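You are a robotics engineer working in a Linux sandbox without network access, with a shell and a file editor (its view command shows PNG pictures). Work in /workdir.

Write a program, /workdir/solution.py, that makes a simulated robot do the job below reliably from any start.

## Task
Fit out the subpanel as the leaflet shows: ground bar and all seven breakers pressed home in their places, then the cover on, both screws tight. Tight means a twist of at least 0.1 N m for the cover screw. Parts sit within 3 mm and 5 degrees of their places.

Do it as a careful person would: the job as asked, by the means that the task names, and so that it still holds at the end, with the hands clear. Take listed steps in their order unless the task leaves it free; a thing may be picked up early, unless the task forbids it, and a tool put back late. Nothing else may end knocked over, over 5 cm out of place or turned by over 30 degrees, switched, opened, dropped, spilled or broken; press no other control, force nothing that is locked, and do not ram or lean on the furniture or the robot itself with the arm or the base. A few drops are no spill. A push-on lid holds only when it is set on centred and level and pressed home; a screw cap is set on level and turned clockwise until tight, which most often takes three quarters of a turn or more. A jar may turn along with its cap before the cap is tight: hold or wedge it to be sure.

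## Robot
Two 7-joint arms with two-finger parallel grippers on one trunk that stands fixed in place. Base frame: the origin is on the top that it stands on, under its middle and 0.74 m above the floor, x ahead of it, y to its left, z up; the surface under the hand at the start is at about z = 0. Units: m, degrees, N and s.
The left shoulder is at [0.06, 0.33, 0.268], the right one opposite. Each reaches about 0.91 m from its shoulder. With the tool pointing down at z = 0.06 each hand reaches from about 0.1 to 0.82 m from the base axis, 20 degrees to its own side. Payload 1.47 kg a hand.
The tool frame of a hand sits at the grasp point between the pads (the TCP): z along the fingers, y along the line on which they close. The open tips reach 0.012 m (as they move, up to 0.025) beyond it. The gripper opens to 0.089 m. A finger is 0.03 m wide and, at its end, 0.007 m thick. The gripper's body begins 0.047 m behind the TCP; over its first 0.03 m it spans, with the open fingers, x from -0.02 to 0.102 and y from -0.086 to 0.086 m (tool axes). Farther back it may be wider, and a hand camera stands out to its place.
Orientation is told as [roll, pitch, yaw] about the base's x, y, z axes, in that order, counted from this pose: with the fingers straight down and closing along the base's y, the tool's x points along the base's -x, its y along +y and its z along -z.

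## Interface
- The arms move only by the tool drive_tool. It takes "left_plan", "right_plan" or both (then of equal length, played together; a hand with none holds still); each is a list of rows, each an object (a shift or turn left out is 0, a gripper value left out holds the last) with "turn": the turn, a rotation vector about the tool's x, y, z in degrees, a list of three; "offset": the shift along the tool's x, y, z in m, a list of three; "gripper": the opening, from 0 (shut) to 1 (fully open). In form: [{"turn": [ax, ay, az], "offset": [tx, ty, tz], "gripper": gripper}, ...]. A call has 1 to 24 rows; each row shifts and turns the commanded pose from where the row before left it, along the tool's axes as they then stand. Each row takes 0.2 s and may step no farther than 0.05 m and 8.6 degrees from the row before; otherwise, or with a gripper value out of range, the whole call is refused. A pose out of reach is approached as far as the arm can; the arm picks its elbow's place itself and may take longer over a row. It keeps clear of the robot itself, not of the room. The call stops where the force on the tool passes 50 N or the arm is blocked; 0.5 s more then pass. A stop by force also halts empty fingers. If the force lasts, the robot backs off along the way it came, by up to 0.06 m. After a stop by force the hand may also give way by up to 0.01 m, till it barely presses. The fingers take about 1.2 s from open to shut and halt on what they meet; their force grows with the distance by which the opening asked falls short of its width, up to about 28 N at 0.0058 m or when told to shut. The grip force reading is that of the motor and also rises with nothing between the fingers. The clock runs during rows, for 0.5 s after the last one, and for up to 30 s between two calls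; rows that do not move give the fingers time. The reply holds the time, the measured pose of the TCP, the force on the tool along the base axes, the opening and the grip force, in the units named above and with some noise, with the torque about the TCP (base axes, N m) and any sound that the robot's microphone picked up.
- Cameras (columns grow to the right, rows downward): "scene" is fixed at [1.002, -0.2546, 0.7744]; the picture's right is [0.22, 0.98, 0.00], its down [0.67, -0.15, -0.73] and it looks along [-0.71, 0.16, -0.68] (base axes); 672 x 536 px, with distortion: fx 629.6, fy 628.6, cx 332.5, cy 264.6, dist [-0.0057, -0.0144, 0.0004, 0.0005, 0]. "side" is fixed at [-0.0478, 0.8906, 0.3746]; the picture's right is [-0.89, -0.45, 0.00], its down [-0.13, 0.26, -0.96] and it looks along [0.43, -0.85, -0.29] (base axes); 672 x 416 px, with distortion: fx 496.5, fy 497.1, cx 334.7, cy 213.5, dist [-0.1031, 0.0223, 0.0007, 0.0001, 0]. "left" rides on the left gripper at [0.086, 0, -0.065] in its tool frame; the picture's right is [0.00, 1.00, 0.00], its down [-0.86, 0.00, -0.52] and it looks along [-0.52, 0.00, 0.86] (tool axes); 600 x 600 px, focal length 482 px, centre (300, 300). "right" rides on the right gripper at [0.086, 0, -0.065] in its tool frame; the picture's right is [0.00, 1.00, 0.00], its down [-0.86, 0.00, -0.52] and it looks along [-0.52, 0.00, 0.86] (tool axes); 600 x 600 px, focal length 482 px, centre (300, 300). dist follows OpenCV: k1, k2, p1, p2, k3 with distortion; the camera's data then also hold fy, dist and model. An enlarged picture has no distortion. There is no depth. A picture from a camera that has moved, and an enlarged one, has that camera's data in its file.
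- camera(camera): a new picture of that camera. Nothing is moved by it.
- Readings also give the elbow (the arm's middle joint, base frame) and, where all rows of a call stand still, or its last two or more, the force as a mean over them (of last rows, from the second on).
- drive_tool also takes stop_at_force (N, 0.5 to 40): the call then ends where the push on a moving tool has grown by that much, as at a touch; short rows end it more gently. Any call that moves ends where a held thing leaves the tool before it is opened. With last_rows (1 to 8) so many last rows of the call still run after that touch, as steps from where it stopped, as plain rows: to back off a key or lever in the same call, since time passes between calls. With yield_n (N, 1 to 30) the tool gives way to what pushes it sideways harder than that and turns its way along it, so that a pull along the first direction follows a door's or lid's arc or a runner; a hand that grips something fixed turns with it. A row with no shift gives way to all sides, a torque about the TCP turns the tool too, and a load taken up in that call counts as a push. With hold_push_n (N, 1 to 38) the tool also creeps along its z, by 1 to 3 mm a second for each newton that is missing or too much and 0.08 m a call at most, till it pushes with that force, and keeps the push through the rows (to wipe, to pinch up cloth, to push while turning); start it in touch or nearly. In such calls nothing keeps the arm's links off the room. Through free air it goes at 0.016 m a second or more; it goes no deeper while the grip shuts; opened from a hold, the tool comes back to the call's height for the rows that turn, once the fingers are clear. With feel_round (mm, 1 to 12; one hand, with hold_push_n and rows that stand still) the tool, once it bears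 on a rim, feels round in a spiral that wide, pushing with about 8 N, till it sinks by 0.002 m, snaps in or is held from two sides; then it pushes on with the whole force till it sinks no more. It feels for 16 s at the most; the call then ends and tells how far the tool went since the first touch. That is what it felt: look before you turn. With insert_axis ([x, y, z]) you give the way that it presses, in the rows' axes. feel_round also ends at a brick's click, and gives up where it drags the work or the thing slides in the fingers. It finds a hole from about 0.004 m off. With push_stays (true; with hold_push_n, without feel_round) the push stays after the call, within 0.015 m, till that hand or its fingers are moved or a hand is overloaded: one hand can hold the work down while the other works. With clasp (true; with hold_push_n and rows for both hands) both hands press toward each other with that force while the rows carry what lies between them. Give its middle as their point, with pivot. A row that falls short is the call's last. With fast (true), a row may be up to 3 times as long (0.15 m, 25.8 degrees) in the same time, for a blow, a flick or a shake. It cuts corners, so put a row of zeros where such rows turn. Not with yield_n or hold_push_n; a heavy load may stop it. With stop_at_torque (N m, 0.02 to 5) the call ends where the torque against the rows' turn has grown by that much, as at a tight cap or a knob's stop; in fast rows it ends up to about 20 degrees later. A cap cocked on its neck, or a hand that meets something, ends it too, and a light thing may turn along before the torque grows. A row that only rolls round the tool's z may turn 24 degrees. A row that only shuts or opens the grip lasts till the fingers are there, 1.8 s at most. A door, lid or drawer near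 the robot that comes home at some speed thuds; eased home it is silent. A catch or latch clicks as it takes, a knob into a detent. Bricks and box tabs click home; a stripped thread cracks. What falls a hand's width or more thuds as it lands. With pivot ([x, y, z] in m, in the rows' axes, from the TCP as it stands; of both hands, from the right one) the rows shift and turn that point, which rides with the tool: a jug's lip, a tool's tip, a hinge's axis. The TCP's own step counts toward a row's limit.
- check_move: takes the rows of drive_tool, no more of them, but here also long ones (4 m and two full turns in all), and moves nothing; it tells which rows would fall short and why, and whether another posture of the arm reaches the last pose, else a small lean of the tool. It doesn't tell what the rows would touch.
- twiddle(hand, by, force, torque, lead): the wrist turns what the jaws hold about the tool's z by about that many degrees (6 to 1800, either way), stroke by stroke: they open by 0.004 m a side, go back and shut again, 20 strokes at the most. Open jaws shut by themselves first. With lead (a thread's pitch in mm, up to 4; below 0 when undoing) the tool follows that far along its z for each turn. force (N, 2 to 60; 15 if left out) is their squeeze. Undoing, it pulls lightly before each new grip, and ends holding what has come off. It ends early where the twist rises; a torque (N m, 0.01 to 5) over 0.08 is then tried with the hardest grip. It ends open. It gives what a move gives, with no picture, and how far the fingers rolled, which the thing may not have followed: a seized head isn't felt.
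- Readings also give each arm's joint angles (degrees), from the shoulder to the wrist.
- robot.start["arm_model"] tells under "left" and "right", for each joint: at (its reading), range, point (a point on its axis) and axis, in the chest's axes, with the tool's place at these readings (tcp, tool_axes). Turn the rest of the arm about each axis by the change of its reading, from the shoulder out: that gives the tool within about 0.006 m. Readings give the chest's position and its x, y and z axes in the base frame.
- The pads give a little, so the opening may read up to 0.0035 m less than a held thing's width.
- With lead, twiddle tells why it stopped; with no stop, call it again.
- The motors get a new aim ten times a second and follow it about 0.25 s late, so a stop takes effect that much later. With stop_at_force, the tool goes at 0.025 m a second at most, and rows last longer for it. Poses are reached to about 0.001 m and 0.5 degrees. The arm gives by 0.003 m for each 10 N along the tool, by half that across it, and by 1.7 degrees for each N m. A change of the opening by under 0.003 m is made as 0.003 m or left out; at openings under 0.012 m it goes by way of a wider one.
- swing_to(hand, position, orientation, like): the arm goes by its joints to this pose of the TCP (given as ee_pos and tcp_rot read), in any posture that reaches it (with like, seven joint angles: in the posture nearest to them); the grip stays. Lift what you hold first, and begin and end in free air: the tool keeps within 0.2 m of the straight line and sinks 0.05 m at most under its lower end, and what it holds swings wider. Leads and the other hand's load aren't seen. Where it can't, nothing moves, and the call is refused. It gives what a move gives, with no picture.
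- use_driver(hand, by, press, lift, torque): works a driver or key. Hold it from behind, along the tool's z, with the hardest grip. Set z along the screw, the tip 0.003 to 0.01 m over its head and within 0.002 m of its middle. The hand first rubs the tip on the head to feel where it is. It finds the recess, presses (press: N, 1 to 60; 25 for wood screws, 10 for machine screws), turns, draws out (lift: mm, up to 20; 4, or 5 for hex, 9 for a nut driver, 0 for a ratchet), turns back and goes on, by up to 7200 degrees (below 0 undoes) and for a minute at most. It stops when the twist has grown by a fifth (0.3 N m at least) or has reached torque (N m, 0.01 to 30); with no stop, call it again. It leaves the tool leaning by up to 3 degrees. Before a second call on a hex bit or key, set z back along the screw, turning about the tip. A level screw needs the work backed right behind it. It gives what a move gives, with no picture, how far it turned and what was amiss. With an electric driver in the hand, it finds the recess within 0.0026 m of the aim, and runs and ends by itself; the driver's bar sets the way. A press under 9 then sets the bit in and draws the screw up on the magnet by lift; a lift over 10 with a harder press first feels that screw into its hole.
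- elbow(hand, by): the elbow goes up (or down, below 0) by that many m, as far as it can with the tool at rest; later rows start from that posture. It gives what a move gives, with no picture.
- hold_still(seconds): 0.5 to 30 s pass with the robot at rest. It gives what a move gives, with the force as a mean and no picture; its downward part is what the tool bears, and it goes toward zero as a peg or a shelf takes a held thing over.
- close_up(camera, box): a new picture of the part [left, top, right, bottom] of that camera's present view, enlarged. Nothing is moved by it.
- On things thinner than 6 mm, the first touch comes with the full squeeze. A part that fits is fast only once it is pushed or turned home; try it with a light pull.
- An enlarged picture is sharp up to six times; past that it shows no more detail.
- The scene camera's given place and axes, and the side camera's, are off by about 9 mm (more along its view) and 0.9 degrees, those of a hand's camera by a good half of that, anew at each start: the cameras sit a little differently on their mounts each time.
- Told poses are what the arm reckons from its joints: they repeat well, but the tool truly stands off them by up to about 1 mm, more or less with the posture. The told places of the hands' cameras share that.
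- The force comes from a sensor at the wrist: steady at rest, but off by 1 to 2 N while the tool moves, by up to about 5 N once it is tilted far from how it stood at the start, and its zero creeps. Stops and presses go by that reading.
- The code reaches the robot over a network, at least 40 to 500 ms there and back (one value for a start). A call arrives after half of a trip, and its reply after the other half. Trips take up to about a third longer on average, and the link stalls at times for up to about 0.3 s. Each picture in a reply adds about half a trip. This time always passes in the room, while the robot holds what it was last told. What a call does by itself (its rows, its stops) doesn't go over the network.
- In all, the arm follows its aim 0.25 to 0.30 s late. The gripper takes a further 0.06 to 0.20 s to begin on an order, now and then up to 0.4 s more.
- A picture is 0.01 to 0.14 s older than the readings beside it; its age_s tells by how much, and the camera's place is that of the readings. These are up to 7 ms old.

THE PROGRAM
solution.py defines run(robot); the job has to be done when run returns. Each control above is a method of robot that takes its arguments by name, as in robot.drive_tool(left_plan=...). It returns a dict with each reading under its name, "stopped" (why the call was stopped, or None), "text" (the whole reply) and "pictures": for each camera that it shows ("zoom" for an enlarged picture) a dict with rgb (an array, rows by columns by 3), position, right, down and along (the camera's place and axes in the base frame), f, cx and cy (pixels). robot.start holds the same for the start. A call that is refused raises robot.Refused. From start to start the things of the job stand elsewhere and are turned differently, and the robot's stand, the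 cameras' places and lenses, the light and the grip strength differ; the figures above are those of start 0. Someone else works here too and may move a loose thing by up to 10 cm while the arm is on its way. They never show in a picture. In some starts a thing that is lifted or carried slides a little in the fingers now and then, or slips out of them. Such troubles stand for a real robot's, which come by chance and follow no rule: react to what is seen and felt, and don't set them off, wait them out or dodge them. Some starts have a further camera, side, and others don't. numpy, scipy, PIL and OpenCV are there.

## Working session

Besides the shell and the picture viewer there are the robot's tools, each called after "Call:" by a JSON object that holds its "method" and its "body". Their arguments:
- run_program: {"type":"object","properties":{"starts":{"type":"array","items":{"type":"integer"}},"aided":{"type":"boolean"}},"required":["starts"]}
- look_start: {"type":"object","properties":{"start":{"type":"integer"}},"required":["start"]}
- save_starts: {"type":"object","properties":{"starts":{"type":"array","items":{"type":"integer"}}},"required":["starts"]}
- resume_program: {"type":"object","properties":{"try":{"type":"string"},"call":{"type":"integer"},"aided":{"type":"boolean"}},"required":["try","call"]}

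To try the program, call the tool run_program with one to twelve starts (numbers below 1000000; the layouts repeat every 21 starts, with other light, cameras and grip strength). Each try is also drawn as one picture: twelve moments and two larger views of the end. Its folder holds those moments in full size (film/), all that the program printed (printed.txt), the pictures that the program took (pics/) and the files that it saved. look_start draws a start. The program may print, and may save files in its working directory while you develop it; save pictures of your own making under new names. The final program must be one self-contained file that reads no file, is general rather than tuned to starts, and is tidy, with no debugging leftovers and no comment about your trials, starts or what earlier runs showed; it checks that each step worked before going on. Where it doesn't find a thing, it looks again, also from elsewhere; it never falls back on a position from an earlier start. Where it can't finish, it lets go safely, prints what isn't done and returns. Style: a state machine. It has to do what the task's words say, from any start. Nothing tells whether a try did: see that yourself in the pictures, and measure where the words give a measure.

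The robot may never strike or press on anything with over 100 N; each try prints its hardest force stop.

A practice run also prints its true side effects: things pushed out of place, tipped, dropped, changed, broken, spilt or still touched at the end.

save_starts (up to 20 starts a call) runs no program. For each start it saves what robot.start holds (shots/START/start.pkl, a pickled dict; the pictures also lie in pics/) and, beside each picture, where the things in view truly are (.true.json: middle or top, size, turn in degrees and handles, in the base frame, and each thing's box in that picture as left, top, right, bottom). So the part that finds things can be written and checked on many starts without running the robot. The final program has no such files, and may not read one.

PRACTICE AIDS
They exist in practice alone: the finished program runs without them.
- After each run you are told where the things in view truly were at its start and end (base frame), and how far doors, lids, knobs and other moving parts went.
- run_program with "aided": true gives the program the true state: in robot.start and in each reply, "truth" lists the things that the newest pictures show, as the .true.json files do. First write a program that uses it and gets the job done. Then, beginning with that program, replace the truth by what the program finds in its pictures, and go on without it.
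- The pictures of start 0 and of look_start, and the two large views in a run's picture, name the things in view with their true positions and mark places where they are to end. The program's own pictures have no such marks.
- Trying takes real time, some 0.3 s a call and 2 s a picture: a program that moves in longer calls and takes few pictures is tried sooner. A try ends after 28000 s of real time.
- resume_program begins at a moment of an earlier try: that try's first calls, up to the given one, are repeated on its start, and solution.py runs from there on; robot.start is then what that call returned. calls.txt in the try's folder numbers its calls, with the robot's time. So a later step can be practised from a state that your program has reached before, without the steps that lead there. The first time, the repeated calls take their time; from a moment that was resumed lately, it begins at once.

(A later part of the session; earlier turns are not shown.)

```bash
cd /workdir/dev; cat src/48_grasps.py src/58_plans.py src/59_survey.py
```

```text
# ------------------------------------------------------------------------------------------------
# The ways to hold each part
# ------------------------------------------------------------------------------------------------

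class Grasp(NamedTuple):
    G: np.ndarray           # the tool's pose in the thing's frame
    width: float
    cost: float = 0.0
    play: float = 0.014     # by how much the fingers open beyond the width
    slack: float = 0.004    # by how much a good hold may differ from the width

    @property
    def opening(self):
        return min(self.width + self.play, OPEN)


def pinches(closing, width, centre, approaches, depths, cost=0.0, aside=0.0):
    """Grasps across an axis, in mm and degrees, with the camera on either side.

    The `approaches` are turns about that axis, counted from straight down (from y, if it is z).
    The tips end `depths` past the centre and `aside` from it. A shallower hold costs more.
    """
    y, first = np.eye(3)["xyz".index(closing)], np.array((0, 1, 0) if closing == "z" else (0, 0, -1))
    grasps = []
    for angle, depth in itertools.product(approaches, depths):
        z = turn(closing, angle)[:3, :3] @ first
        x = np.cross(y, z)
        G = pose(np.array([x, y, z]).T, (np.array(centre) + depth * z + aside * x) * MM - tip_reach(width * MM) * z)
        grasps += [Grasp(G @ turn("z", way), width * MM, cost + 0.3 * depths.index(depth)) for way in (0, 180)]
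    return grasps


def breaker_grasps(shape):
    """Final: by the ends of the cap, tips on the shoulders and clear of the slot before."""
    thickness = np.ptp(shape.bounds[:, 1]) / MM
    final = pinches("x", 40, (0, -3.5, 45.2), [0], [0])
    sideways = [angle + lean for angle in (90, 270) for lean in (0, -15, 15, -30, 30, -45, 45)]
    upright = [angle + lean for angle in (0, 180) for lean in (0, -15, 15, -30, 30)]
    others = (pinches("x", 74, (0, 0, 23), [0, 180] + sideways, [2, -3, -thickness / 4 - 2])
              + pinches("y", thickness, (0, 0, 23), range(0, 360, 30), [0, -10])
              + pinches("z", 59.8, (14, 0, 29.9), [0, 180], [2, -3], 1.0)
              + [grasp for x in (-37, 37) for grasp in pinches("z", 45, (x, 0, 22.5), upright, [2, -3], 2.0)])
    return final, others


LEANS = ((0, 5), (15, 6), (30, 2.5), (44, 0))       # degrees, and by how many mm the fingers then reach past the place


def low_pinches(lying, place, yaws, width, cost, slack=0.004, leans=LEANS):
    """Grasps for a tight spot: the lowest corners of the leaning fingers take a lying thing at `place` (mm)."""
    grasps = []
    for yaw, (lean, aside), way in itertools.product(yaws, leans, (0, 180)):
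        T = (shift(place[0] * MM, place[1] * MM, 1.2 * MM) @ turn("z", yaw) @ shift(x=aside * MM) @ turn("y", lean)
             @ shift(x=-15 * MM, z=tip_reach(width * MM)) @ turn("z", way) @ DOWN)
        grasps.append(Grasp(inverse(lying) @ T, width * MM, cost, slack=slack))
    return grasps


def bar_grasps(shape):
    """Final: by its top alone, since the fingers are too thick to follow it down beside the panel's wall."""
    final = pinches("x", 12, (0, 0, 8.5), [0], [0])
    others = pinches("x", 12, (0, 0, 8), [90, 270], [-33], 1.0) + pinches("z", 16, (0, 0, 8), [0, 180], [-33], 1.0)
    for y in (0, -20, 20, -38, 38):
        others += pinches("x", 12, (0, y, 8), [0, 180], [6], abs(y) / 70)
        others += pinches("z", 16, (0, y, 8), [90, 270], [4.3], abs(y) / 70)
    for (up, width), end in itertools.product((("+z", 12), ("-z", 12), ("+x", 16), ("-x", 16)), (-1, 1)):
        others += low_pinches(shape.resting(up), (0, 47 * end), [90 * end], width, 3.0)
    return final, others


def screw_grasps(shape):
    """It is picked by the head with the shank standing out, taken by the shank, then by the head from behind.

    All three close the same way, since a head that is taken askew stays askew.
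    """
    final = pinches("y", 10.5, (0, 0, 15), [0], [0])
    others = pinches("y", 5.2, (0, 0, 10), [180], [0])
    for lean in (0, 10, 20):
        others += pinches("y", 10.5, (0, 0, 22), [-81.3 - lean], [4.5, 3.6, 2.7], lean / 20, -10.5)
    lying = shape.resting("+z")
    for place, yaws, width, cost in (((10, 0), (0, 180), 10.5, 1.0), ((-3, 0), (0, 180), 5.2, 1.5),
                                     ((0, 0), (90, 270), 24, 1.5), ((4, 0), (-25, 25, 155, 205), 18, 3.0)):
        others += low_pinches(lying, place, yaws, width, cost, max(width - 3, 3) * MM)
    for askew in (30, 45, 60, 75):
        width = 24 * np.sin(np.radians(askew)) + 8.2 * np.cos(np.radians(askew))
        others += low_pinches(lying, (0, 0), (askew, -askew, 180 + askew, 180 - askew), width, 2.5, (width - 3) * MM, ((0, 13), (8, 10)))
    return final, others


def driver_grasps():
    """Final: from behind. Before that, across its handle; in a tight spot at a slant, or by its shaft."""
    others = []
    for z, width, cost in ((139, 32, 0.0), (176, 32, 0.0), (188, 32, 1.0), (73, 6, 2.5), (55, 6, 4.0)):
        across = (pinches("y", width, (0, 0, z), [-86.4], [16, 9, 5], cost)
                  + pinches("y", width, (0, 0, z), [-71, -101], [4], cost + 0.7)
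                  + pinches("y", width, (0, 0, z), [-46, -58, -114, -126], [0.7], cost + 1.0))
        others += [grasp._replace(G=turn("z", roll) @ grasp.G) for grasp in across for roll in (0, -9, 9, -16, 16, 180)]
    return pinches("y", 32, (0, 0, 161), [0], [0]), others


@functools.cache
def makeshift_grasps(kind):
    """For a part that has come to lie in a tight spot: any hold by a good bit of the pads, from any side."""
    boxes, dice = SHAPES[kind].boxes, np.random.default_rng(0)
    zones = [(0, boxes[0]), (2, boxes[0])] if kind == "bar" else []      # closing axis, and the box that is pinched
    if kind in BREAKERS:
        zones = [(0, boxes[0]), (0, boxes[1]), (1, boxes[0]), (1, boxes[1]), (2, boxes[0]),
                 (2, boxes[1] * [(1, 1, 0), (1, 1, 1)])]
    pad = np.mgrid[-14:15:2, 0:1, -19:0:2].reshape(3, -1).T * MM
    grasps = []
    for axis, box in zones:
        width, rims = box[1, axis] - box[0, axis], box + [[-0.012], [0.012]]
        rims[:, axis] = box[:, axis].mean()
        for grasp in pinches("xyz"[axis], width / MM, (0, 0, 0), dice.uniform(0, 360, 7000 // len(zones)), [0]):
            G = shift(*dice.uniform(*rims)) @ grasp.G
            touched = apply(G, pad + (0, 0, tip_reach(width)))
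            touched = touched[((touched > box[0]) & (touched < box[1])).all(1)]
            if len(touched) >= 10:
                lever = np.linalg.norm(touched.mean(0) - boxes[0].mean(0))
                grasps.append(Grasp(G, width, 3 + 40 * lever + 30 / len(touched)))
    return grasps


DRAWN_BACK = np.array([shift(z=-z) for z in (0, 0.012, 0.025, 0.045)])


class Holds:
    """A part's grasps: the `final` ones in which it can be fitted, and the `others`."""

    def __init__(self, shape, final, others=(), depths=(-0.005, 0.004), skew=12):
        own = Solids([(np.eye(4), shape.boxes)])
        self.final, self.depths, self.skew = final, depths, skew
        self.others = [grasp for grasp in others
                       if own.gap_to_boxes(grasp.G @ DRAWN_BACK, hand_boxes(grasp.width + 2 * MM)).min() > 0]

    def is_final(self, grasp):
        """Whether this is a final grasp, even if it is deeper by as much as `depths` allow or turned by `skew`."""
        tips = shift(z=tip_reach(grasp.width))
        offsets = [inverse(final.G @ tips) @ grasp.G @ tips for final in self.final]
        return any(np.hypot(*T[:2, 3]) < 7 * MM and self.depths[0] < T[2, 3] < self.depths[1]
                   and angle_between(T, np.eye(4)) < self.skew for T in offsets)


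def beside(held, grasps, gap=3 * MM):
    """Those grasps that the other hand can take while one holds, and that let that one draw back."""
    staying = Solids([(held.G, hand_boxes(held.width))])
    leaving = Solids([(held.G @ back, hand_boxes(held.opening)) for back in DRAWN_BACK])
    free = []
    for (width, opening), alike in itertools.groupby(grasps, lambda grasp: (grasp.width, grasp.opening)):
        alike = list(alike)
        poses = np.array([grasp.G for grasp in alike])
        coming = staying.gap_to_boxes((poses[:, None] @ DRAWN_BACK).reshape(-1, 4, 4), hand_boxes(opening), 2 * gap)
        gaps = np.hstack([coming.reshape(len(alike), -1), leaving.gap_to_boxes(poses, hand_boxes(width), 2 * gap)])
        free += itertools.compress(alike, gaps.min(1) > gap)
    return free


HOLDS = {colour: Holds(SHAPES[colour], *breaker_grasps(SHAPES[colour]), (-0.009, 0.004)) for colour in BREAKERS}
HOLDS["bar"] = Holds(SHAPES["bar"], *bar_grasps(SHAPES["bar"]))
HOLDS["screw"] = Holds(SHAPES["screw"], *screw_grasps(SHAPES["screw"]))
HOLDS["driver"] = Holds(SHAPES["driver"], *driver_grasps(), (-0.01, 0.012), 6)
HOLDS["cover"] = Holds(SHAPES["cover"], [grasp for lean in (0, -15, 15, -30, 30) for grasp in pinches(
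    "x", 13.5, (45, 0, 7.5 + 13 * np.sin(np.radians(abs(lean)))), [lean], [0], abs(lean) / 15)], depths=(-0.009, 0.004))
# ------------------------------------------------------------------------------------------------
# Choosing how to pick a thing up, and where the hands meet to pass it on
# ------------------------------------------------------------------------------------------------

HOVER = 0.06        # how far from a grasp the hand stops for its last look
APPROACH = 0.085    # and how far above a seat


class Plan(NamedTuple):
    cost: float
    hand: Mover
    grasp: Grasp
    posture: np.ndarray
    seat: np.ndarray = None


def cheapest(plans, what):
    best = min(plans, key=lambda plan: plan.cost, default=None)
    if best is None or not np.isfinite(best.cost):
        raise Setback(f"there is no way to {what}")
    return best


def ways_to_seat(hand, step, grasps):
    """Plans that bring a part, held in one of these grasps, to its seat."""
    options = [(grasp, step.seat @ step.entry @ turn("z", yaw)) for grasp in grasps for yaw in step.yaws]
    targets, room = np.array([hand.world.panel.T @ seat @ grasp.G for grasp, seat in options]), hand.room(floor=0)
    postures, strains = hand.postures(raised(targets, APPROACH), room, targets)
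    gaps = Solids([hand.world.panel.solid]).gap_to_boxes(targets, hand_boxes(grasps[0].width))[:, 2:].min(1)
    return [Plan(grasp.cost + strain, hand, grasp, q, seat)
            for (grasp, seat), strain, q, gap in zip(options, strains, postures, gaps) if np.isfinite(strain) and gap > 0]


class Handling:
    """For one step: the grasps in which each hand can fit the part, and those from which it can take one."""

    def __init__(self, step, hands, fitters):
        self.holds, self.finals, self.vices = step.holds or HOLDS[step.kind], {}, {}
        for hand in hands:
            plans = ways_to_seat(hand, step, self.holds.final) if hand in fitters else []
            best = {id(plan.grasp): plan for plan in sorted(plans, key=lambda plan: -plan.cost)}.values()
            self.finals[hand] = [plan.grasp._replace(cost=plan.cost) for plan in best]
            self.vices[hand] = [grasp for grasp in self.holds.others if beside(grasp, self.finals[hand])]

    def onward(self, hand, grasp):
        """The grasps that the partner may take next, and the handovers that are then still to come."""
        finals = beside(grasp, self.finals[hand.partner])
        if finals:
            return finals, 0
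        fitter = hand if self.finals[hand] else hand.partner
        return beside(grasp, self.vices[fitter]), 1 if fitter is hand else 2

    def effort(self, hand, grasp):
        """The cost of all that lies between this grasp and the seat."""
        for final in self.finals[hand]:
            if final.G is grasp.G:
                return final.cost
        grasps, more = self.onward(hand, grasp)
        return grasp.cost + (1.3 * (1 + more) + min(grasp.cost for grasp in grasps) + 0.5 * more if grasps else 8)


def above(T, height):
    """The tool's pose lifted as steeply as it can be with the fingers sliding along what they hold."""
    way = np.array((0, 0, 1)) - T[2, 1] * T[:3, 1]
    return shift(*height * way / np.linalg.norm(way)) @ T


def ways_to_pick(hand, thing, grasps, clutter, handling):
    """Plans for the best of these grasps that the hand can lower onto the thing."""
    room, litter, own = hand.room(floor=-0.05, without=thing), Solids([(np.eye(4), clutter)]), Solids([thing.solid])
    options = []
    for grasp in grasps:
        T = thing.T @ grasp.G
        lean = tilt_of(T @ DOWN)
        if lean > 50 or apply(T, corners_of(finger_boxes(grasp.width)[:4]))[..., 2].min() < 0.6 * MM:
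            continue
        way_in = np.array([above(T, height) for height in (1.2 * MM, 0.01, HOVER / 2, HOVER)])
        for narrow in (0.007, 0.0):
            tried = grasp._replace(play=grasp.play - narrow)
            boxes = hand_boxes(tried.opening)
            gap = room.gap_to_boxes(way_in, boxes, 0.008).min()
            if gap < 1.5 * MM or own.gap_to_boxes(way_in, boxes, 1 * MM).min() < 0:
                break
            tight = 250 * (narrow + 0.008 - gap) + 5 * (litter.gap_to_boxes(T[None], boxes).min() < 1.5 * MM)
            options.append((lean / 20 + tight, tried))
    options = sorted(options, key=lambda option: option[0] + option[1].cost)[:150]
    if not options:
        return []
    targets = np.array([thing.T @ grasp.G for _, grasp in options])
    postures, strains = hand.postures([above(T, HOVER) for T in targets], hand.room(floor=0), targets)
    return [Plan(cost + strain + handling.effort(hand, grasp), hand, grasp, q)
            for (cost, grasp), strain, q in zip(options, strains, postures) if np.isfinite(strain)]


def plan_meeting(giver, taker, grasps):
    """The giver's posture and the taker's plan for passing the load on with one of these grasps."""
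    world, dice, count = giver.world, giver.dice, 30000
    giver_room, taker_room = giver.room(), taker.room()
    choice = dice.integers(len(grasps), size=count)
    places = np.tile(np.eye(4), (count, 1, 1))
    places[:, :3, :3] = Rotation.random(count, dice).as_matrix()
    places[:, :3, 3] = dice.uniform((0.2, -0.3, 0.12), (0.45, 0.3, 0.3), (count, 3))
    gives, takes = places @ giver.grasp.G, places @ np.array([grasp.G for grasp in grasps])[choice]

    # Should the load slip, it had better fall a short way, and onto the bench beside the panel.
    aside = np.abs(apply(inverse(world.panel.T), places[:, :3, 3])[:, 1])
    cost = np.array([grasp.cost for grasp in grasps])[choice] + 5 * places[:, 2, 3] + 2 * ((aside < 0.19) | (aside > 0.42))
    rough = cost.copy()
    for hand, T in ((giver, gives), (taker, takes)):
        wrist = T[:, :3, 3] - 0.25 * T[:, :3, 2]
        rough += 8 * np.linalg.norm(wrist - (0.33, 0.75 * hand.arm.shoulder[1], 0.36), axis=1)
    keep = np.argsort(rough)[:1000]
    gaps = np.minimum(giver.hand_gap(gives[keep], giver_room), taker.hand_gap(takes[keep], taker_room, OPEN))
    keep = keep[gaps > MARGIN / 2][:120]
    gives, takes, back = gives[keep], takes[keep], shift(z=-HOVER)
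    giving, giver_strain = giver.postures(gives, giver_room, gives @ back)
    taking, taker_strain = taker.postures(takes @ back, taker_room, takes)
    cost = cost[keep] + giver_strain + taker_strain
    for k in np.argsort(cost)[:np.isfinite(cost).sum()]:
        closed_in = taker.arm.solve(takes[k:k + 1], taking[k:k + 1])[0]
        if min(taker.arm_gap(closed_in, Solids(giver.body(giving[k])))[0],
               giver.arm_gap(giving[k:k + 1], Solids(taker.body(closed_in[0])))[0]) > MARGIN / 2:
            return giving[k], Plan(cost[k], taker, grasps[choice[keep[k]]], taking[k])
    raise Setback("the hands find no place to meet")


def places_to_set_down(hand):
    """Poses of the tool, with postures above them, that lay the load down in the open; the best first."""
    world, shape, G = hand.world, hand.load.shape, hand.grasp.G
    upright = (turn("z", 180) @ DOWN @ inverse(G))
    upright = shift(*-apply(upright, shape.middle)) @ upright
    upright = raised(upright, -min(apply(upright, corners_of(shape.boxes))[..., 2].min(),
                                   apply(upright @ G, corners_of(finger_boxes(hand.opening)))[..., 2].min()))
    lies = [T for T in (shape.resting(up) for up in shape.ups) if tilt_of(T @ G @ DOWN) < 55]
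    lying = min(lies, key=lambda T: tilt_of(T @ G @ DOWN), default=upright)
    low, high = world.work_area()
    spots = np.mgrid[0.2:0.56:0.03, low[1] + 0.1:high[1] - 0.1:0.03, 0.03:0.04].reshape(3, -1).T
    room = hand.room(floor=-0.2)
    cost = 4 * np.linalg.norm(spots - hand.tool[:3, 3], axis=1) + 60 * np.maximum(0.09 + shape.radius - room.gap_to_points(spots), 0)
    places = []
    while len(places) < 6 and np.isfinite(cost.min()):
        spot = spots[cost.argmin()]
        cost[np.linalg.norm(spots - spot, axis=1) < 0.05] = np.inf
        targets = np.array([shift(*spot[:2]) @ turn("z", yaw) @ lying @ G for yaw in range(0, 360, 30)])
        postures, strains = hand.postures(raised(targets, HOVER + 0.02), room, targets)
        strains[hand.hand_gap(targets, room, hand.grasp.opening) < 0.01] = np.inf
        if np.isfinite(strains.min()):
            places.append((targets[strains.argmin()], postures[strains.argmin()]))
    return places


# ------------------------------------------------------------------------------------------------
# Looking round
# ------------------------------------------------------------------------------------------------

def go_and_see(hands, target, away, **options):
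    """Bring the camera that gets there best to a view of the target. Gives its hand, or None."""
    for hand in hands:
        if hand.opening < 0.07:
            hand.grip(OPEN)
    views = [(*hand.viewpoint(np.asarray(target, float), away, **options), hand) for hand in hands]
    for cost, posture, hand in sorted(views, key=lambda view: view[0]):
        with contextlib.suppress(Refusal):
            if np.isfinite(cost):
                hand.travel(posture)
                return hand
    return None


def view_of(hands, target, away, **options):
    """The same, from farther off if need be."""
    return go_and_see(hands, target, away, **options) or go_and_see(hands, target, away + 0.1, **options)


def views_round(hands, target, away, span=None):
    """Up to three pictures of a place from well apart; with a `span`, enlarged to that width."""
    shots, yaws = [], np.arange(0, 360, 30)
    for slanting in (True, True, True, False):
        options = {"slants": (25, 15, 35), "yaws": yaws} if slanting else {"slants": (0, -15, 45)}
        hand = len(shots) < 3 and view_of(hands, target, away, **options)
        if hand:
            shots.append(hand.look(target, span) if span else hand.look())
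            yaws = yaws[np.cos(np.radians(yaws + 90 - heading(hand.tool[:3, 1]))) < 0.3]
    return shots


class Survey:
    """Pictures of the work area, each taken where most is still unseen, beginning near `first`."""

    def __init__(self, world, hands, first=None):
        self.world, self.hands, self.shots = world, hands, []
        low, high = world.work_area()
        grid = np.mgrid[low[0]:high[0]:0.03, low[1]:high[1]:0.03].reshape(2, -1).T
        self.points = np.c_[grid, np.full(len(grid), 4 * MM)]
        self.near = np.abs(grid[:, None] - grid).max(-1) < 0.2
        self.need = np.ones(len(grid))
        if first is not None:
            self.need += 20 * (np.linalg.norm(grid - first[:2], axis=1) < 0.13)

    def extend(self):
        """Take the next picture. False once there is no more to see."""
        blockers = Solids(self.world.blockers())
        above = self.points + np.arange(0, 0.27, 0.03)[:, None, None] * (0, 0, 1)
        self.need[blockers.gap_to_points(above).min(0) < 8 * MM] = 0
        while True:
            gain = self.near @ self.need
            if gain.max() < 6:
                return False
            group = self.near[gain.argmax()] & (self.need > 0)
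            target = np.average(self.points[group], axis=0, weights=self.need[group])
            self.need[group] *= 0.4
            hand = go_and_see(self.hands, target, 0.45, wanted=self.points[group])
            if hand:
                self.shots.append(hand.look())
                self.need[self.shots[-1].sees(self.points, blockers, 25)] = 0
                return True


CALIBRATION_VIEWS = (((0, 0, 0), 0.40, 180, 0), ((0, -0.07, 0), 0.36, 200, -10), ((-0.015, 0.06, 0), 0.34, 180, 25),
                     ((0, 0, 0), 0.36, 90, -5), ((0, 0, 0), 0.34, -100, 35))       # target, distance, yaw, slant


def views_of_panel(hand):
    """Pictures of the panel from different sides, slants and distances."""
    panel, shots = hand.world.panel.T, []
    ahead = heading(panel[:3, 3] - hand.arm.shoulder)
    for target, away, yaw, slant in CALIBRATION_VIEWS:
        if go_and_see([hand], apply(panel, target), away, slants=slant + np.array([0, 12, -12, 24]),
                      yaws=ahead + yaw + np.array([0, 15, -15])):
            shots.append(hand.look())
    return shots
```

```bash
cd /workdir/dev; cat src/55_mover.py src/56_worker.py
```

```text
# ------------------------------------------------------------------------------------------------
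# Free postures, and ways between them
# ------------------------------------------------------------------------------------------------

MARGIN = 0.03       # the gap kept from everything on the way


class Mover(Hand):
    """A hand that plans its own way past what stands on the bench and past its partner."""

    def __init__(self, link, name):
        super().__init__(link, name)
        self.world = self.partner = None
        self.load = self.grasp = None
        self.dice = np.random.default_rng(0)

    def links(self, q):
        centres, radius = self.arm.layout(q[None])[1][0], self.arm.ball_radius
        return np.eye(4), np.stack([centres - 0.9 * radius[:, None], centres + 0.9 * radius[:, None]], 1)

    def body(self, q=None):
        tool = self.tool if q is None else self.arm.layout(q[None])[0][0]
        held = [(tool @ inverse(self.grasp.G), self.load.shape.boxes)] if self.load else []
        return [self.links(self.q if q is None else q), (tool, hand_boxes(self.opening)), *held]

    def in_view(self):
        return [self.links(self.q), *self.partner.body()[:2]]

    def room(self, *more, floor=0.04, without=None):
        """What this arm keeps clear of. Small things may lie anywhere on the bench, hence the floor."""
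        shoulder = shift(*self.partner.arm.shoulder[:2]), SHOULDER
        return Solids([*self.world.obstacles(without), shoulder, slab(floor), *more])

    def arm_gap(self, q, room):
        """For each posture, how near the arm's links come to the room or to its own hand."""
        T, balls = self.arm.layout(q)
        radius = self.arm.ball_radius
        upper = np.einsum("nki,nij->nkj", balls[:, :6] - T[:, None, :3, 3], T[:, :3, :3])
        own = Solids([(np.eye(4), hand_boxes(OPEN)[:-1])]).gap_to_points(upper) - radius[:6] + 0.02
        return np.hstack([room.gap_to_points(balls[:, 3:]) - radius[3:], own]).min(1)

    def hand_gap(self, T, room, opening=None):
        """For each pose of the tool, how near the hand and its load come to the room."""
        gaps = [room.gap_to_boxes(T, hand_boxes(self.opening if opening is None else opening))]
        if self.load:
            gaps.append(room.gap_to_boxes(T @ inverse(self.grasp.G), self.load.shape.boxes))
        return np.hstack(gaps).min(1)

    def clearance(self, q, room):
        return np.minimum(self.arm_gap(q, room), self.hand_gap(self.arm.layout(q)[0], room))

    def postures(self, targets, room, then=None):
        """For each target the easiest posture with the arm clear, and its cost (infinite if there is none).

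        With `then`, the arm also has to get from there to these poses.
        """
        swivels = (0, 0.7, -0.7, 1.4, -1.4)
        q = np.vstack([self.arm.seeds(np.asarray(targets), swivel) for swivel in swivels])
        cost, first = np.zeros(len(q)), None
        for goals in (targets,) if then is None else (targets, then):
            q, reached = self.arm.solve(np.tile(goals, (len(swivels), 1, 1)), q)
            gaps = self.arm_gap(q, room)
            strain = self.arm.strain(q) + 30 * np.maximum(MARGIN - gaps, 0)
            cost = np.maximum(cost, np.where(reached & (gaps > 0.008), strain, np.inf))
            first = q if first is None else first
        cost = (cost + 0.08 * np.linalg.norm(first - self.q, axis=1)).reshape(len(swivels), -1)
        best = cost.argmin(0), np.arange(len(targets))
        return first.reshape(len(swivels), -1, 7)[best], cost[best]

    def exposure(self, nodes):
        """For the leg between any two of these postures, the load's mean hazard."""
        total = np.zeros((len(nodes), len(nodes)))
        for share in (0.1, 0.3, 0.5) if self.load else ():
            tools = self.arm.layout((nodes[:, None] * (1 - share) + nodes * share).reshape(-1, 7))[0]
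            places = (tools @ inverse(self.grasp.G) @ shift(*self.load.shape.middle))[:, :3, 3]
            total += self.world.hazard(places).reshape(total.shape)
        return (total + total.T) / 6

    def route(self, goal, room, shunned):
        """Postures to swing through: the shortest chain of free legs that does not set out for a `shunned` one.

        A load is kept low and away from the bench's edges.
        """
        ends = np.array([self.q, goal])
        tools = self.arm.layout(ends)[0]
        end_gaps = self.clearance(ends, room)

        def free(a, b):
            q = np.linspace(a, b, int(np.abs(a - b).max() / 0.05) + 3)
            away = np.linalg.norm(self.arm.layout(q)[0][:, None, :3, 3] - tools[:, :3, 3], axis=2)
            needed = np.minimum(end_gaps - 0.3 * np.abs(end_gaps) - 0.002 + 0.2 * away, MARGIN).min(1)
            return (self.clearance(q, room) >= needed).all()

        if not shunned and self.exposure(ends)[0, 1] < 0.03 and free(*ends):
            return [goal]
        drawn_back = [move for T in tools for back in (0.06, 0.15) for move in (T @ shift(z=-back), raised(T, back))]
        stops = self.arm.solve(np.array(drawn_back), np.repeat(ends, 4, axis=0))[0]
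        blends = ends[0] + self.dice.random((80, 1)) * (ends[1] - ends[0]) + self.dice.normal(0, 0.35, (80, 7))
        stops = np.vstack([stops, np.clip(blends - (0, 0.4, 0, 0, 0, 0, 0), *(self.arm.limits.T * 0.95))])
        if self.load:
            drawn_in = self.arm.layout(stops)[0]
            drawn_in[:, :3, 3] = np.clip(drawn_in[:, :3, 3], *self.world.panel.T[:3, 3] + [(-0.12, -0.35, 0.16), (0.06, 0.27, 0.27)])
            stops = np.vstack([stops[:48], self.arm.solve(drawn_in, stops)[0]])
        usable = self.arm.strain(stops) < max(self.arm.strain(ends).max() + 1, 5)
        nodes = np.vstack([ends, stops[usable & (self.clearance(stops, room) > min(end_gaps.min(), MARGIN))]])
        length = np.linalg.norm(nodes[:, None] - nodes, axis=2) * (1 + 15 * self.exposure(nodes)) + 0.5
        for stop in shunned:
            length[0, np.abs(nodes - stop).max(1) < 0.5 * np.abs(ends[0] - stop).max()] = 0
        checked = set()
        while len(checked) < 400:
            before = dijkstra(length, indices=0, return_predecessors=True)[1]
            if before[1] < 0:
                break
            chain = [1]
            while chain[0] != 0:
                chain.insert(0, before[chain[0]])
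            for leg in zip(chain, chain[1:]):
                if leg not in checked:
                    checked.add(leg)
                    if not free(*nodes[list(leg)]):
                        length[leg] = 0
                        break
            else:
                return list(nodes[chain[1:]])
        return None

    def pieces(self, start, end):
        """The stops that cut a leg into pieces that swing_to takes as straight enough."""
        path = np.linspace(start, end, 13)
        points = self.arm.layout(path)[0][:, :3, 3]
        bow = np.linalg.norm(points - np.linspace(points[0], points[-1], 13), axis=1).max()
        if bow > 0.15 or min(points[0, 2], points[-1, 2]) - points[:, 2].min() > 0.035:
            return self.pieces(start, path[6]) + self.pieces(path[6], end)
        return [end]

    def follow(self, leg):
        """Swing along one leg. False if the arm has taken up another posture on the way."""
        for stop in self.pieces(self.q, leg):
            self.swing(stop)
            if np.abs(self.q - stop).max() > 0.7:
                return False
        return True

    def travel(self, goal, meeting=False):
        """Go to a posture. Unless the hands are to meet, the partner makes way if it has to."""
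        target, shunned = self.arm.layout(goal[None])[0][0], []
        crowded = self.clearance(goal[None], Solids(self.partner.body()))[0] < MARGIN
        for _ in range(5):
            if crowded and not meeting:
                self.partner.park()
            chain = self.route(goal, self.room(*self.partner.body()), shunned)
            crowded = not chain
            for leg in chain or ():
                try:
                    if not self.follow(leg):
                        break
                except Refusal:
                    crowded, shunned = True, shunned + [leg]
                    break
            if distance(self.tool, target) < 5 * MM and angle_between(self.tool, target) < 3:
                return
        raise Refusal(f"the {self.name} arm finds no free way")

    def park(self):
        side = np.sign(self.arm.shoulder[1])
        place = shift(0.3, side * 0.55, 0.36) @ turn("z", 180 + side * 40) @ DOWN
        if distance(self.tool, place) > 0.02:
            self.travel(self.postures([place], Solids())[0][0], meeting=True)

    def viewpoint(self, target, away, slants=(0, 15, -15, 31, 45), yaws=range(0, 360, 30), wanted=None):
        """The cost of the best posture from which the camera looks at the target, and that posture.

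        A slant is the camera's angle from the vertical; the first one listed is preferred. The
        more of the `wanted` points are in view, the better.
        """
        choices = list(itertools.product(yaws, slants))
        cameras = np.array([shift(*target) @ turn("z", yaw) @ turn("y", CAMERA_LEAN - slant) @ DOWN
                            @ pose(CAMERA_MOUNT[:3, :3]) @ shift(z=-away) for yaw, slant in choices])
        tools, room = cameras @ inverse(CAMERA_MOUNT), self.room()
        q, cost = self.postures(tools, room)
        cost[self.hand_gap(tools, room, OPEN) < MARGIN / 2] = np.inf
        wanted = target + 0.03 * (CORNERS[::2] - (0.5, 0.5, 0)) if wanted is None else wanted
        for k in np.flatnonzero(np.isfinite(cost)):
            local = apply(inverse(cameras[k]), wanted)
            blockers = Solids(self.world.blockers() + [self.links(q[k]), (tools[k], finger_boxes(OPEN)[:6])])
            seen = (np.abs(local[:, :2]).max(1) < 0.58 * local[:, 2]) & ~blockers.hide(wanted, cameras[k, :3, 3])
            cost[k] += 6 * (1 - seen.mean()) + ((choices[k][1] - slants[0]) / 22) ** 2
        return cost.min(), q[cost.argmin()]


# ------------------------------------------------------------------------------------------------
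# Handling things
# ------------------------------------------------------------------------------------------------

LEAST_SHARE = {"cover": 0.5, "bar": 0.65}       # of a thing's edges that a close view has to show
SLIDES = [np.eye(4), shift(z=5 * MM), shift(x=5 * MM), shift(x=-5 * MM), shift(z=-5 * MM), shift(z=10 * MM),
          turn("y", 10), turn("y", -10)]


class Worker(Mover):
    """A hand that closes in on things, holds them and lets them go."""

    def __init__(self, link, name):
        super().__init__(link, name)
        self.way_out = None     # the pose to which it draws back from close quarters
        self.holding_at = 0.0

    @property
    def held(self):
        """The pose of the load."""
        return self.tool @ inverse(self.grasp.G)

    @held.setter
    def held(self, T):
        self.grasp = self.grasp._replace(G=inverse(T) @ self.tool)

    def look_at(self, thing):
        """A picture of the thing, enlarged if the thing is small."""
        return self.look(thing.middle, 0.09) if thing.kind == "screw" else self.look()

    def reach(self, target, within, **options):
        """Move straight, and once more if the arm's friction has left it short. Gives the reason of a stop."""
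        stopped = self.line(target, **options)
        if not stopped and distance(self.tool, target) > within:
            stopped = self.line(target, **options)
        return stopped

    def move(self, target, within=3 * MM, **options):
        stopped = self.reach(target, within, **options)
        if stopped or distance(self.tool, target) > 5 * MM:
            raise Setback(f"the {self.name} hand was stopped: {stopped or 'it is out of reach'}")

    def adjust(self, target, within=0.4 * MM):
        """A small move that should touch nothing."""
        if distance(self.tool, target) > 0.035 or angle_between(self.tool, target) > 20:
            raise Setback(f"the {self.name} hand is too far from where it should be")
        self.move(target, within, stop_at_force=12.0)

    def steady(self, target, points, within):
        """The joints come to rest a little off. Move again until these points of the load are over their places."""
        points = apply(inverse(self.grasp.G), points)
        for _ in range(20):
            if np.abs(apply(self.tool, points) - apply(target, points))[:, :2].max() < within:
                break
            self.line(shift(*self.dice.normal(0, 0.2 * MM, 3)) @ target, stop_at_force=12.0)

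    def feel(self, target, force=4.0, step=4 * MM):
        """Go gently towards the target until something is touched. Gives the way that is left."""
        self.reach(target, 0.6 * MM, step=step, stop_at_force=force)
        return distance(self.tool, target)

    def close_in(self, start, target):
        """Go from the start of a straight approach to its end, and remember the way out."""
        self.way_out = self.tool
        self.adjust(start, 2 * MM)
        self.way_out = start
        if self.feel(target) > 2 * MM:
            raise Setback(f"something is in the way of the {self.name} hand")

    def back_out(self):
        way_out, self.way_out = self.way_out, None
        if way_out is not None:
            self.move(way_out)

    def close_on(self, thing, grasp):
        """Close with full force, but no farther: if the thing slips, the fingers should not catch it by a corner."""
        self.grip(grasp.width - grasp.slack - 3.5 * MM)
        if abs(self.opening - grasp.width) > grasp.slack:
            closed_to = self.opening
            self.grip(grasp.opening)
            raise Setback(f"the {self.name} hand has missed the {thing.name} and closed to {closed_to / MM:.0f} mm")
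        self.load, self.grasp, self.holding_at = thing, grasp, self.opening

    def still_holds(self):
        return self.opening > max(self.holding_at - 4 * MM, 2 * MM)

    def let_go(self):
        """Open and draw back. Gives the thing that was held."""
        thing, grasp = self.load, self.grasp
        thing.T = self.held
        self.load = self.grasp = None
        self.grip(grasp.opening)
        self.back_out()
        return thing

    def locate_load(self, shot):
        """The load's pose by a picture, or None. It is sought farther off only if it is not where it should be."""
        thing, shape = self.load, self.load.shape
        if not self.still_holds():
            raise Setback(f"the {thing.name} has left the {self.name} hand")
        if thing.kind == "screw":       # too little of it shows, unless this hand has it by the head
            return held_screw(shot, self.held) if shot.hand is self and 8 * MM < self.opening < 13 * MM else self.held
        pads, others = self.tool @ shift(z=tip_reach(self.opening) - 5 * MM), [self.world.panel.solid]
        thing.T, share = fit(shape, self.held, [shot], spread(1, 1, 1, 0.6, 1.5, 0.6), pads, NEAR, others)
        needed = max(share + 0.12, 0.55)
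        telling = shot.hand is self or thing.kind != "driver"       # a view from aside leaves the oval handle's distance open
        for slide in SLIDES if share < 0.75 and telling else ():
            start = pads @ slide @ inverse(pads) @ self.held
            T, found = fit(shape, start, [shot], spread(3, 1, 3, 0.6, 5, 0.6), pads, WIDE, others)
            if found > needed:
                thing.T, share, needed = T, found, found + 0.03
        if share < LEAST_SHARE.get(thing.kind, 0.6):
            return None
        thing.settle([shot], others)
        return thing.T

    def measure_grasp(self, viewer=None):
        """See, by its own camera or the viewer's, how the load sits in the fingers. Gives the picture if it does show that."""
        self.load.T = self.held
        shot = (viewer or self).look_at(self.load)
        T = self.locate_load(shot)
        if T is None:
            return None
        self.held = T
        return shot

    def upright_at(self, axis, height, degrees=0.0):
        """The tool's pose that has the load on a frame's z axis, at this height and turned on clockwise by these degrees."""
        yaw = heading((inverse(axis) @ self.held)[:3, 0])
        return axis @ shift(z=height) @ turn("z", yaw - degrees) @ self.grasp.G

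    def spin(self, axis, height, degrees, step, **options):
        """Turn the load about that axis, by `step` degrees a row. Gives the reason if the turn was stopped."""
        turns = np.linspace(0, degrees, int(abs(degrees) / step) + 2)[1:]
        try:
            return self.along([self.upright_at(axis, height, by) for by in turns], **options)
        finally:
            self.way_out = raised(self.tool, 0.06)

    def press(self, until):
        """Push along the tool, harder if need be, until that many snaps have been heard. Then ease off."""
        for force in (30.0, 38.0, 38.0):
            self.drive([{}] * 8, hold_push_n=force)
            if self.link.snaps >= until:
                break
        self.drive([{}] * 6, hold_push_n=2.0)
```

```bash
cd /workdir/dev; cat src/30_arm.py src/45_world.py src/50_hand.py src/41_thing.py
```

```text
# ------------------------------------------------------------------------------------------------
# Arm kinematics, for many postures at once. Joint angles are in radians.
# ------------------------------------------------------------------------------------------------

FOLDING = np.radians([0, 0, 0, 5, 0, 0, 0])     # the elbow may fold right up to its limit


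def skew(v):
    return np.array([[0, -v[2], v[1]], [v[2], 0, -v[0]], [-v[1], v[0], 0]])


class Arm:
    def __init__(self, name, start):
        model = start["arm_model"][name]
        chest = pose(np.array(start["chest axes"], float).T, start["chest position"])
        self.name = name
        self.reference = np.radians(model["at"])
        self.limits = np.radians(model["range"])
        self.points = apply(chest, model["point"])
        self.axes = np.array(model["axis"]) @ chest[:3, :3].T
        self.axes /= np.linalg.norm(self.axes, axis=1, keepdims=True)
        self.skews = np.array([skew(axis) for axis in self.axes])
        self.tool = chest @ pose(Rotation.from_matrix(np.array(model["tool_axes"]).T).as_matrix(), model["tcp"])
        self.shoulder = self.points[0]
        self.handed = np.sign(self.axes[0, 2])
        self.ball_link, self.ball_centre, self.ball_radius = self._balls()

    def _balls(self):
        """Balls that enclose the links from the shoulder to the flange."""
        shoulder, _, upper, elbow, wrist, _, flange = self.points
        forearm = wrist + self.axes[4] * ((elbow - wrist) @ self.axes[4])
        knuckle = flange + self.axes[6] * ((wrist - flange) @ self.axes[6])
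        balls = [(1, shoulder + share * (upper - shoulder), 0.075) for share in (0.0, 0.35, 0.7)]
        balls += [(2, elbow, 0.095)]
        balls += [(3, forearm + share * (wrist - forearm), 0.062) for share in (0.1, 0.33, 0.56, 0.78)]
        balls += [(4, wrist, 0.07), (5, knuckle, 0.058), (5, (knuckle + flange) / 2, 0.052)]
        return tuple(np.array(column) for column in zip(*balls))

    def _links(self, q):
        """Rotation and shift of each link from the reference posture."""
        change = q - self.reference
        R, p = np.broadcast_to(np.eye(3), (len(q), 3, 3)), np.zeros((len(q), 3))
        rotations, shifts = [], []
        for K, point, angle in zip(self.skews, self.points, change.T):
            own = np.eye(3) + np.sin(angle)[:, None, None] * K + (1 - np.cos(angle))[:, None, None] * (K @ K)
            turned = R @ own
            R, p = turned, p + R @ point - turned @ point
            rotations.append(R)
            shifts.append(p)
        return np.stack(rotations, 1), np.stack(shifts, 1)

    def _tool_of(self, R, p):
        T = np.tile(np.eye(4), (len(R), 1, 1))
        T[:, :3, :3] = R[:, 6] @ self.tool[:3, :3]
        T[:, :3, 3] = R[:, 6] @ self.tool[:3, 3] + p[:, 6]
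        return T

    def layout(self, q):
        """The tool's poses and the centres of the arm's balls."""
        R, p = self._links(q)
        balls = np.einsum("nkij,kj->nki", R[:, self.ball_link], self.ball_centre) + p[:, self.ball_link]
        return self._tool_of(R, p), balls

    def solve(self, targets, q, rounds=25):
        """Damped least squares from the postures q. Gives the postures and which of them got there."""
        low, high = self.limits.T
        for step in range(rounds + 1):
            R, p = self._links(q)
            T = self._tool_of(R, p)
            twist = Rotation.from_matrix(targets[:, :3, :3] @ T[:, :3, :3].transpose(0, 2, 1)).as_rotvec()
            error = np.hstack([targets[:, :3, 3] - T[:, :3, 3], 0.25 * twist])
            size = np.linalg.norm(error, axis=1)
            if step == rounds or size.max() < 1e-4:
                return q, size < 5e-4
            axes = np.einsum("nkij,kj->nki", R, self.axes)
            points = np.einsum("nkij,kj->nki", R, self.points) + p
            J = np.concatenate([np.cross(axes, T[:, None, :3, 3] - points), 0.25 * axes], axis=2)
            damping = (1e-5 + 0.05 * size ** 2)[:, None, None] * np.eye(6)
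            move = (J @ np.linalg.solve(J.transpose(0, 2, 1) @ J + damping, error[..., None]))[..., 0]
            move *= np.minimum(1, 0.5 / np.maximum(np.abs(move).max(1, keepdims=True), 1e-9))
            q = q + move
            q[:, ::2] = (q[:, ::2] + np.pi) % (2 * np.pi) - np.pi
            q[:, 1::2] = np.clip(q[:, 1::2], low[1::2], high[1::2])

    def seeds(self, targets, swivel, flipped=False):
        """Elbow-up postures that nearly reach the targets, with the upper arm rolled by `swivel`."""
        upper, fore = 0.2977, 0.3512
        wrist = targets[:, :3, 3] - 0.247 * targets[:, :3, 2] - self.shoulder
        out = np.maximum(np.hypot(wrist[:, 0], wrist[:, 1]) + 0.06 * targets[:, 2, 2], 0.05)
        span = np.clip(np.hypot(out, wrist[:, 2]), 0.12, 0.63)
        bend = np.arccos((upper ** 2 + fore ** 2 - span ** 2) / (2 * upper * fore))
        lift = np.arccos((upper ** 2 + span ** 2 - fore ** 2) / (2 * upper * span))
        q = np.zeros((len(targets), 7))
        q[:, 0] = np.arctan2(wrist[:, 1], wrist[:, 0]) - swivel
        q[:, 1] = np.pi / 2 - np.arctan2(wrist[:, 2], out) - lift - 0.177
        q[:, 2] = swivel
        q[:, 3] = np.pi + 0.4 - bend
        forearm = (Rotation.from_euler("ZYZ", q[:, :3]) * Rotation.from_rotvec(q[:, 3:4] * (0, 1, 0))).as_matrix()
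        rest = forearm.transpose(0, 2, 1) @ targets[:, :3, :3] * (-1, -1, 1)
        q[:, 4] = np.arctan2(rest[:, 1, 2], rest[:, 0, 2])
        q[:, 5] = np.arccos(np.clip(rest[:, 2, 2], -1, 1))
        q[:, 6] = np.arctan2(rest[:, 2, 1], -rest[:, 2, 0])
        if flipped:
            q[:, 4:] = q[:, 4:] * (1, -1, 1) + (np.pi, 0, np.pi)
        q[:, ::2] = (q[:, ::2] * self.handed + np.pi) % (2 * np.pi) - np.pi
        return q

    def strain(self, q):
        """How awkward postures are: twisted, near a limit or near a singularity. Infinite if unusable."""
        room = np.degrees(np.minimum(q - self.limits[:, 0], self.limits[:, 1] - q + FOLDING)).min(1)
        back, elbow, wrist = np.degrees([-q[:, 1], q[:, 3], np.abs(q[:, 5])])
        cost = (0.25 * q[:, 2] ** 2 + 0.2 * q[:, 4] ** 2 + 0.03 * q[:, 6] ** 2 + 0.5 * (q[:, 5] < 0)
                + (np.maximum(25 - room, 0) / 15) ** 2 + (np.maximum(60 - elbow, 0) / 20) ** 2
                + (np.maximum(25 - wrist, 0) / 15) ** 2 + (np.maximum(back - 50, 0) / 10) ** 2)
        return np.where((room > 6) & (elbow > 33) & (wrist > 8), cost, np.inf)




# ------------------------------------------------------------------------------------------------
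# What is known of the bench
# ------------------------------------------------------------------------------------------------

def column(radius, low, high):
    """Three boxes that enclose an upright cylinder (mm)."""
    return np.array([box_mm(-a * radius, a * radius, -b * radius, b * radius, low, high)
                     for a, b in ((1, 0.5), (0.5, 1), (0.87, 0.87))])


def slab(height):
    return np.eye(4), [box_mm(-400, 1100, -1400, 1400, -100, height / MM)]


TRUNK = [(np.eye(4), np.vstack([column(50, 0, 75), [box_mm(-110, 85, -30, 30, 70, 125)]])),
         (shift(z=0.1) @ turn("y", -12), column(26, 0, 900))]
ARM_BASE = np.vstack([column(64, 0, 15), column(52, 0, 150), column(44, 150, 340), [box_mm(-105, 0, -35, 35, 0, 75)]])
SHOULDER = column(105, 160, 380)
PATCH = 0.16        # half the width of what is searched at a time


class World:
    def __init__(self, shoulders):
        self.robot = TRUNK + [(shift(*shoulder[:2]), ARM_BASE) for shoulder in shoulders]
        self.panel = self.leaflet = None
        self.loose = []

    def things(self):
        return [thing for thing in (self.panel, self.leaflet) if thing] + self.loose

    def all_of(self, kind):
        return [thing for thing in self.loose if thing.kind == kind]

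    def work_area(self):
        y = self.panel.T[1, 3]
        return np.array([(-0.04, y - 0.5), (0.71, y + 0.55)])

    def over_panel(self, place):
        return (np.abs(apply(inverse(self.panel.T), place)[:2]) < (0.086, 0.139)).all()

    def hazard(self, places):
        """From 0 to 1: how likely a thing that slips at these places is to bounce off the bench or into the neighbouring work."""
        inland = ((0.39, 0.55) - np.abs(places[..., :2] - self.panel.T[:2, 3] + (0, 0.05))).min(-1)
        return np.exp(-(np.maximum(inland, 0) / (0.03 + 0.4 * places[..., 2])) ** 2)

    def patches(self, first):
        """The middles of patches that cover the work area, beginning at `first` or else at the panel."""
        low, high = self.work_area() + [[0.13], [-0.13]]
        grid = [np.array((x, y, 0.02)) for x in np.linspace(low[0], high[0], 3) for y in np.linspace(low[1], high[1], 4)]
        first = np.r_[(self.panel.middle if first is None else first)[:2], 0.02]
        return [first] + sorted(grid, key=lambda place: np.linalg.norm(place - first))

    def blockers(self, without=None):
        """What may stand between a camera and the bench."""
        return self.robot + [thing.solid for thing in self.things() if thing is not without]

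    def hunt(self, kind, shots, place, reach, without=None, more=()):
        """A search of these pictures for a thing that lies within reach of the place."""
        things = [thing.solid for thing in self.things() if thing is not without]
        return Hunt(kind, shots, place[:2] + [[-reach], [reach]], self.robot, things + list(more))

    def keep_out(self):
        """Space that belongs to the neighbouring work, or that has not been looked at yet."""
        if self.leaflet is None:
            return [box_mm(0, 1100, -1400, 1400, 0, 150), box_mm(470, 1100, -1400, 1400, 0, 270)]
        y = self.panel.T[1, 3] / MM
        return [box_mm(730, 1100, -1400, y + 280, 0, 250), box_mm(130, 730, -1400, y - 530, 0, 150),
                box_mm(500, 730, -1400, y - 480, 0, 270)]

    def obstacles(self, without=None):
        return [(np.eye(4), self.keep_out())] + self.blockers(without)

# ------------------------------------------------------------------------------------------------
# The robot's controls
# ------------------------------------------------------------------------------------------------

class Setback(Exception):
    """A step did not work as planned; the state machine looks again and tries anew."""


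class Refusal(Setback):
    """The robot has refused a call, and nothing has moved."""


class Link:
    """Calls the robot and keeps its latest readings."""

    def __init__(self, robot):
        self.robot = robot
        self.readings = dict(robot.start)
        self.snaps = 0      # how often something was heard to snap home

    def call(self, control, **arguments):
        try:
            reply = getattr(self.robot, control)(**arguments)
        except self.robot.Refused as refusal:
            raise Refusal(f"{control} was refused: {refusal}") from None
        if "time_s" in reply:
            self.readings = reply
        self.snaps += any(line.startswith("heard") and ("snap" in line or "click" in line) for line in reply["text"].splitlines())
        return reply


def rows_through(poses):
    """The rows for drive_tool that lead from each of these poses to the next."""
    moves = [inverse(a) @ b for a, b in itertools.pairwise(poses)]
    return [{"offset": move[:3, 3].tolist(), "turn": Rotation.from_matrix(move[:3, :3]).as_rotvec(degrees=True).tolist()}
            for move in moves]


class Hand:
    """One arm with its gripper and camera."""

    def __init__(self, link, name):
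        self.link, self.name = link, name
        self.arm = Arm(name, link.robot.start)
        self.mount = CAMERA_MOUNT.copy()

    def reading(self, key):
        return np.array(self.link.readings[f"{self.name}_{key}"], float)

    @property
    def tool(self):
        return shift(*self.reading("ee_pos")) @ turn("xyz", self.reading("tcp_rot")) @ DOWN

    @property
    def q(self):
        return np.radians(self.reading("joint angles"))

    @property
    def opening(self):
        return float(self.reading("opening"))

    def drive(self, rows, **options):
        return self.link.call("drive_tool", **{f"{self.name}_plan": rows}, **options)

    def along(self, poses, **options):
        """Lead the tool through these poses. Gives the reason if the move was stopped."""
        rows = rows_through([self.tool, *poses])
        for first in range(0, len(rows), 24):
            stopped = self.drive(rows[first:first + 24], **options)["stopped"]
            if stopped:
                return stopped
        return None

    def line(self, target, step=0.03, **options):
        here = self.tool
        count = int(max(distance(here, target) / step, angle_between(here, target) / 7.5)) + 1
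        return self.along([between(here, target, (k + 1) / count) for k in range(count)], **options)

    def swing(self, q):
        """Go to a posture by the joints or, if the robot refuses that, lead the tool along the same way."""
        T = self.arm.layout(q[None])[0][0]
        angles = Rotation.from_matrix((T @ DOWN)[:3, :3]).as_euler("xyz", degrees=True)
        try:
            stopped = self.link.call("swing_to", hand=self.name, position=T[:3, 3].tolist(),
                                     orientation=angles.tolist(), like=np.degrees(q).tolist())["stopped"]
        except Refusal:
            stride = int(np.abs(q - self.q).sum()) + 1
            path = self.arm.layout(np.linspace(self.q, q, 16 * stride + 1))[0]
            if "fall short" in self.link.call("check_move", **{f"{self.name}_plan": rows_through(path[::stride])})["text"]:
                raise
            stopped = self.along(path[1:], stop_at_force=20.0)
        if stopped:
            raise Setback(f"the {self.name} arm was stopped on its way: {stopped}")

    def grip(self, opening):
        return self.drive([{"gripper": float(np.clip(opening / OPEN, 0, 1))}])

    def rest(self, seconds=0.5):
        return self.link.call("hold_still", seconds=seconds)

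    def in_view(self):
        """Parts of the robot, other than the fingers, that may show in a picture."""
        return []

    def look(self, at=None, span=None):
        """A picture; with `at` and `span` (m), enlarged round that place."""
        if at is not None:
            local = apply(inverse(self.tool @ self.mount), at)
            focal = self.link.robot.start["pictures"][self.name]["f"]
            half = float(np.clip(focal * span / 2 / local[2], 50, 300))
            middle = np.clip(300 + focal * local[:2] / local[2], half, 600 - half)
            box = np.round(np.r_[middle - half, middle + half]).astype(int).tolist()
            picture = self.link.call("close_up", camera=self.name, box=box)["pictures"]["zoom"]
        else:
            picture = self.link.call("camera", camera=self.name)["pictures"][self.name]
        return Shot(picture, self, self.reading("ee_pos"), self.opening, self.in_view())


BREAKERS = ("red", "yellow", "blue", "green")
NAMES = {"bar": "ground bar", "driver": "screwdriver", **{colour: f"{colour} breaker" for colour in BREAKERS}}


class Thing:
    """Something on the bench or in a hand, at pose T."""

    def __init__(self, kind, T):
        self.kind, self.shape, self.T = kind, SHAPES[kind], T
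        self.trust = 0.0        # how much the pictures so far speak for its way round

    @property
    def name(self):
        return NAMES.get(self.kind, self.kind)

    @property
    def middle(self):
        return apply(self.T, self.shape.middle)

    @property
    def solid(self):
        return self.T, self.shape.boxes

    def settle(self, shots, others):
        """Weigh what these pictures say of its way round."""
        if self.shape.twin is None:
            return
        twin, evidence = self.T @ self.shape.twin, self.shape.evidence
        trust = self.trust + sum(evidence(shot, self.T, others) - evidence(shot, twin, others) for shot in shots)
        self.T, self.trust = twin if trust < 0 else self.T, min(abs(trust), 1.0)
```

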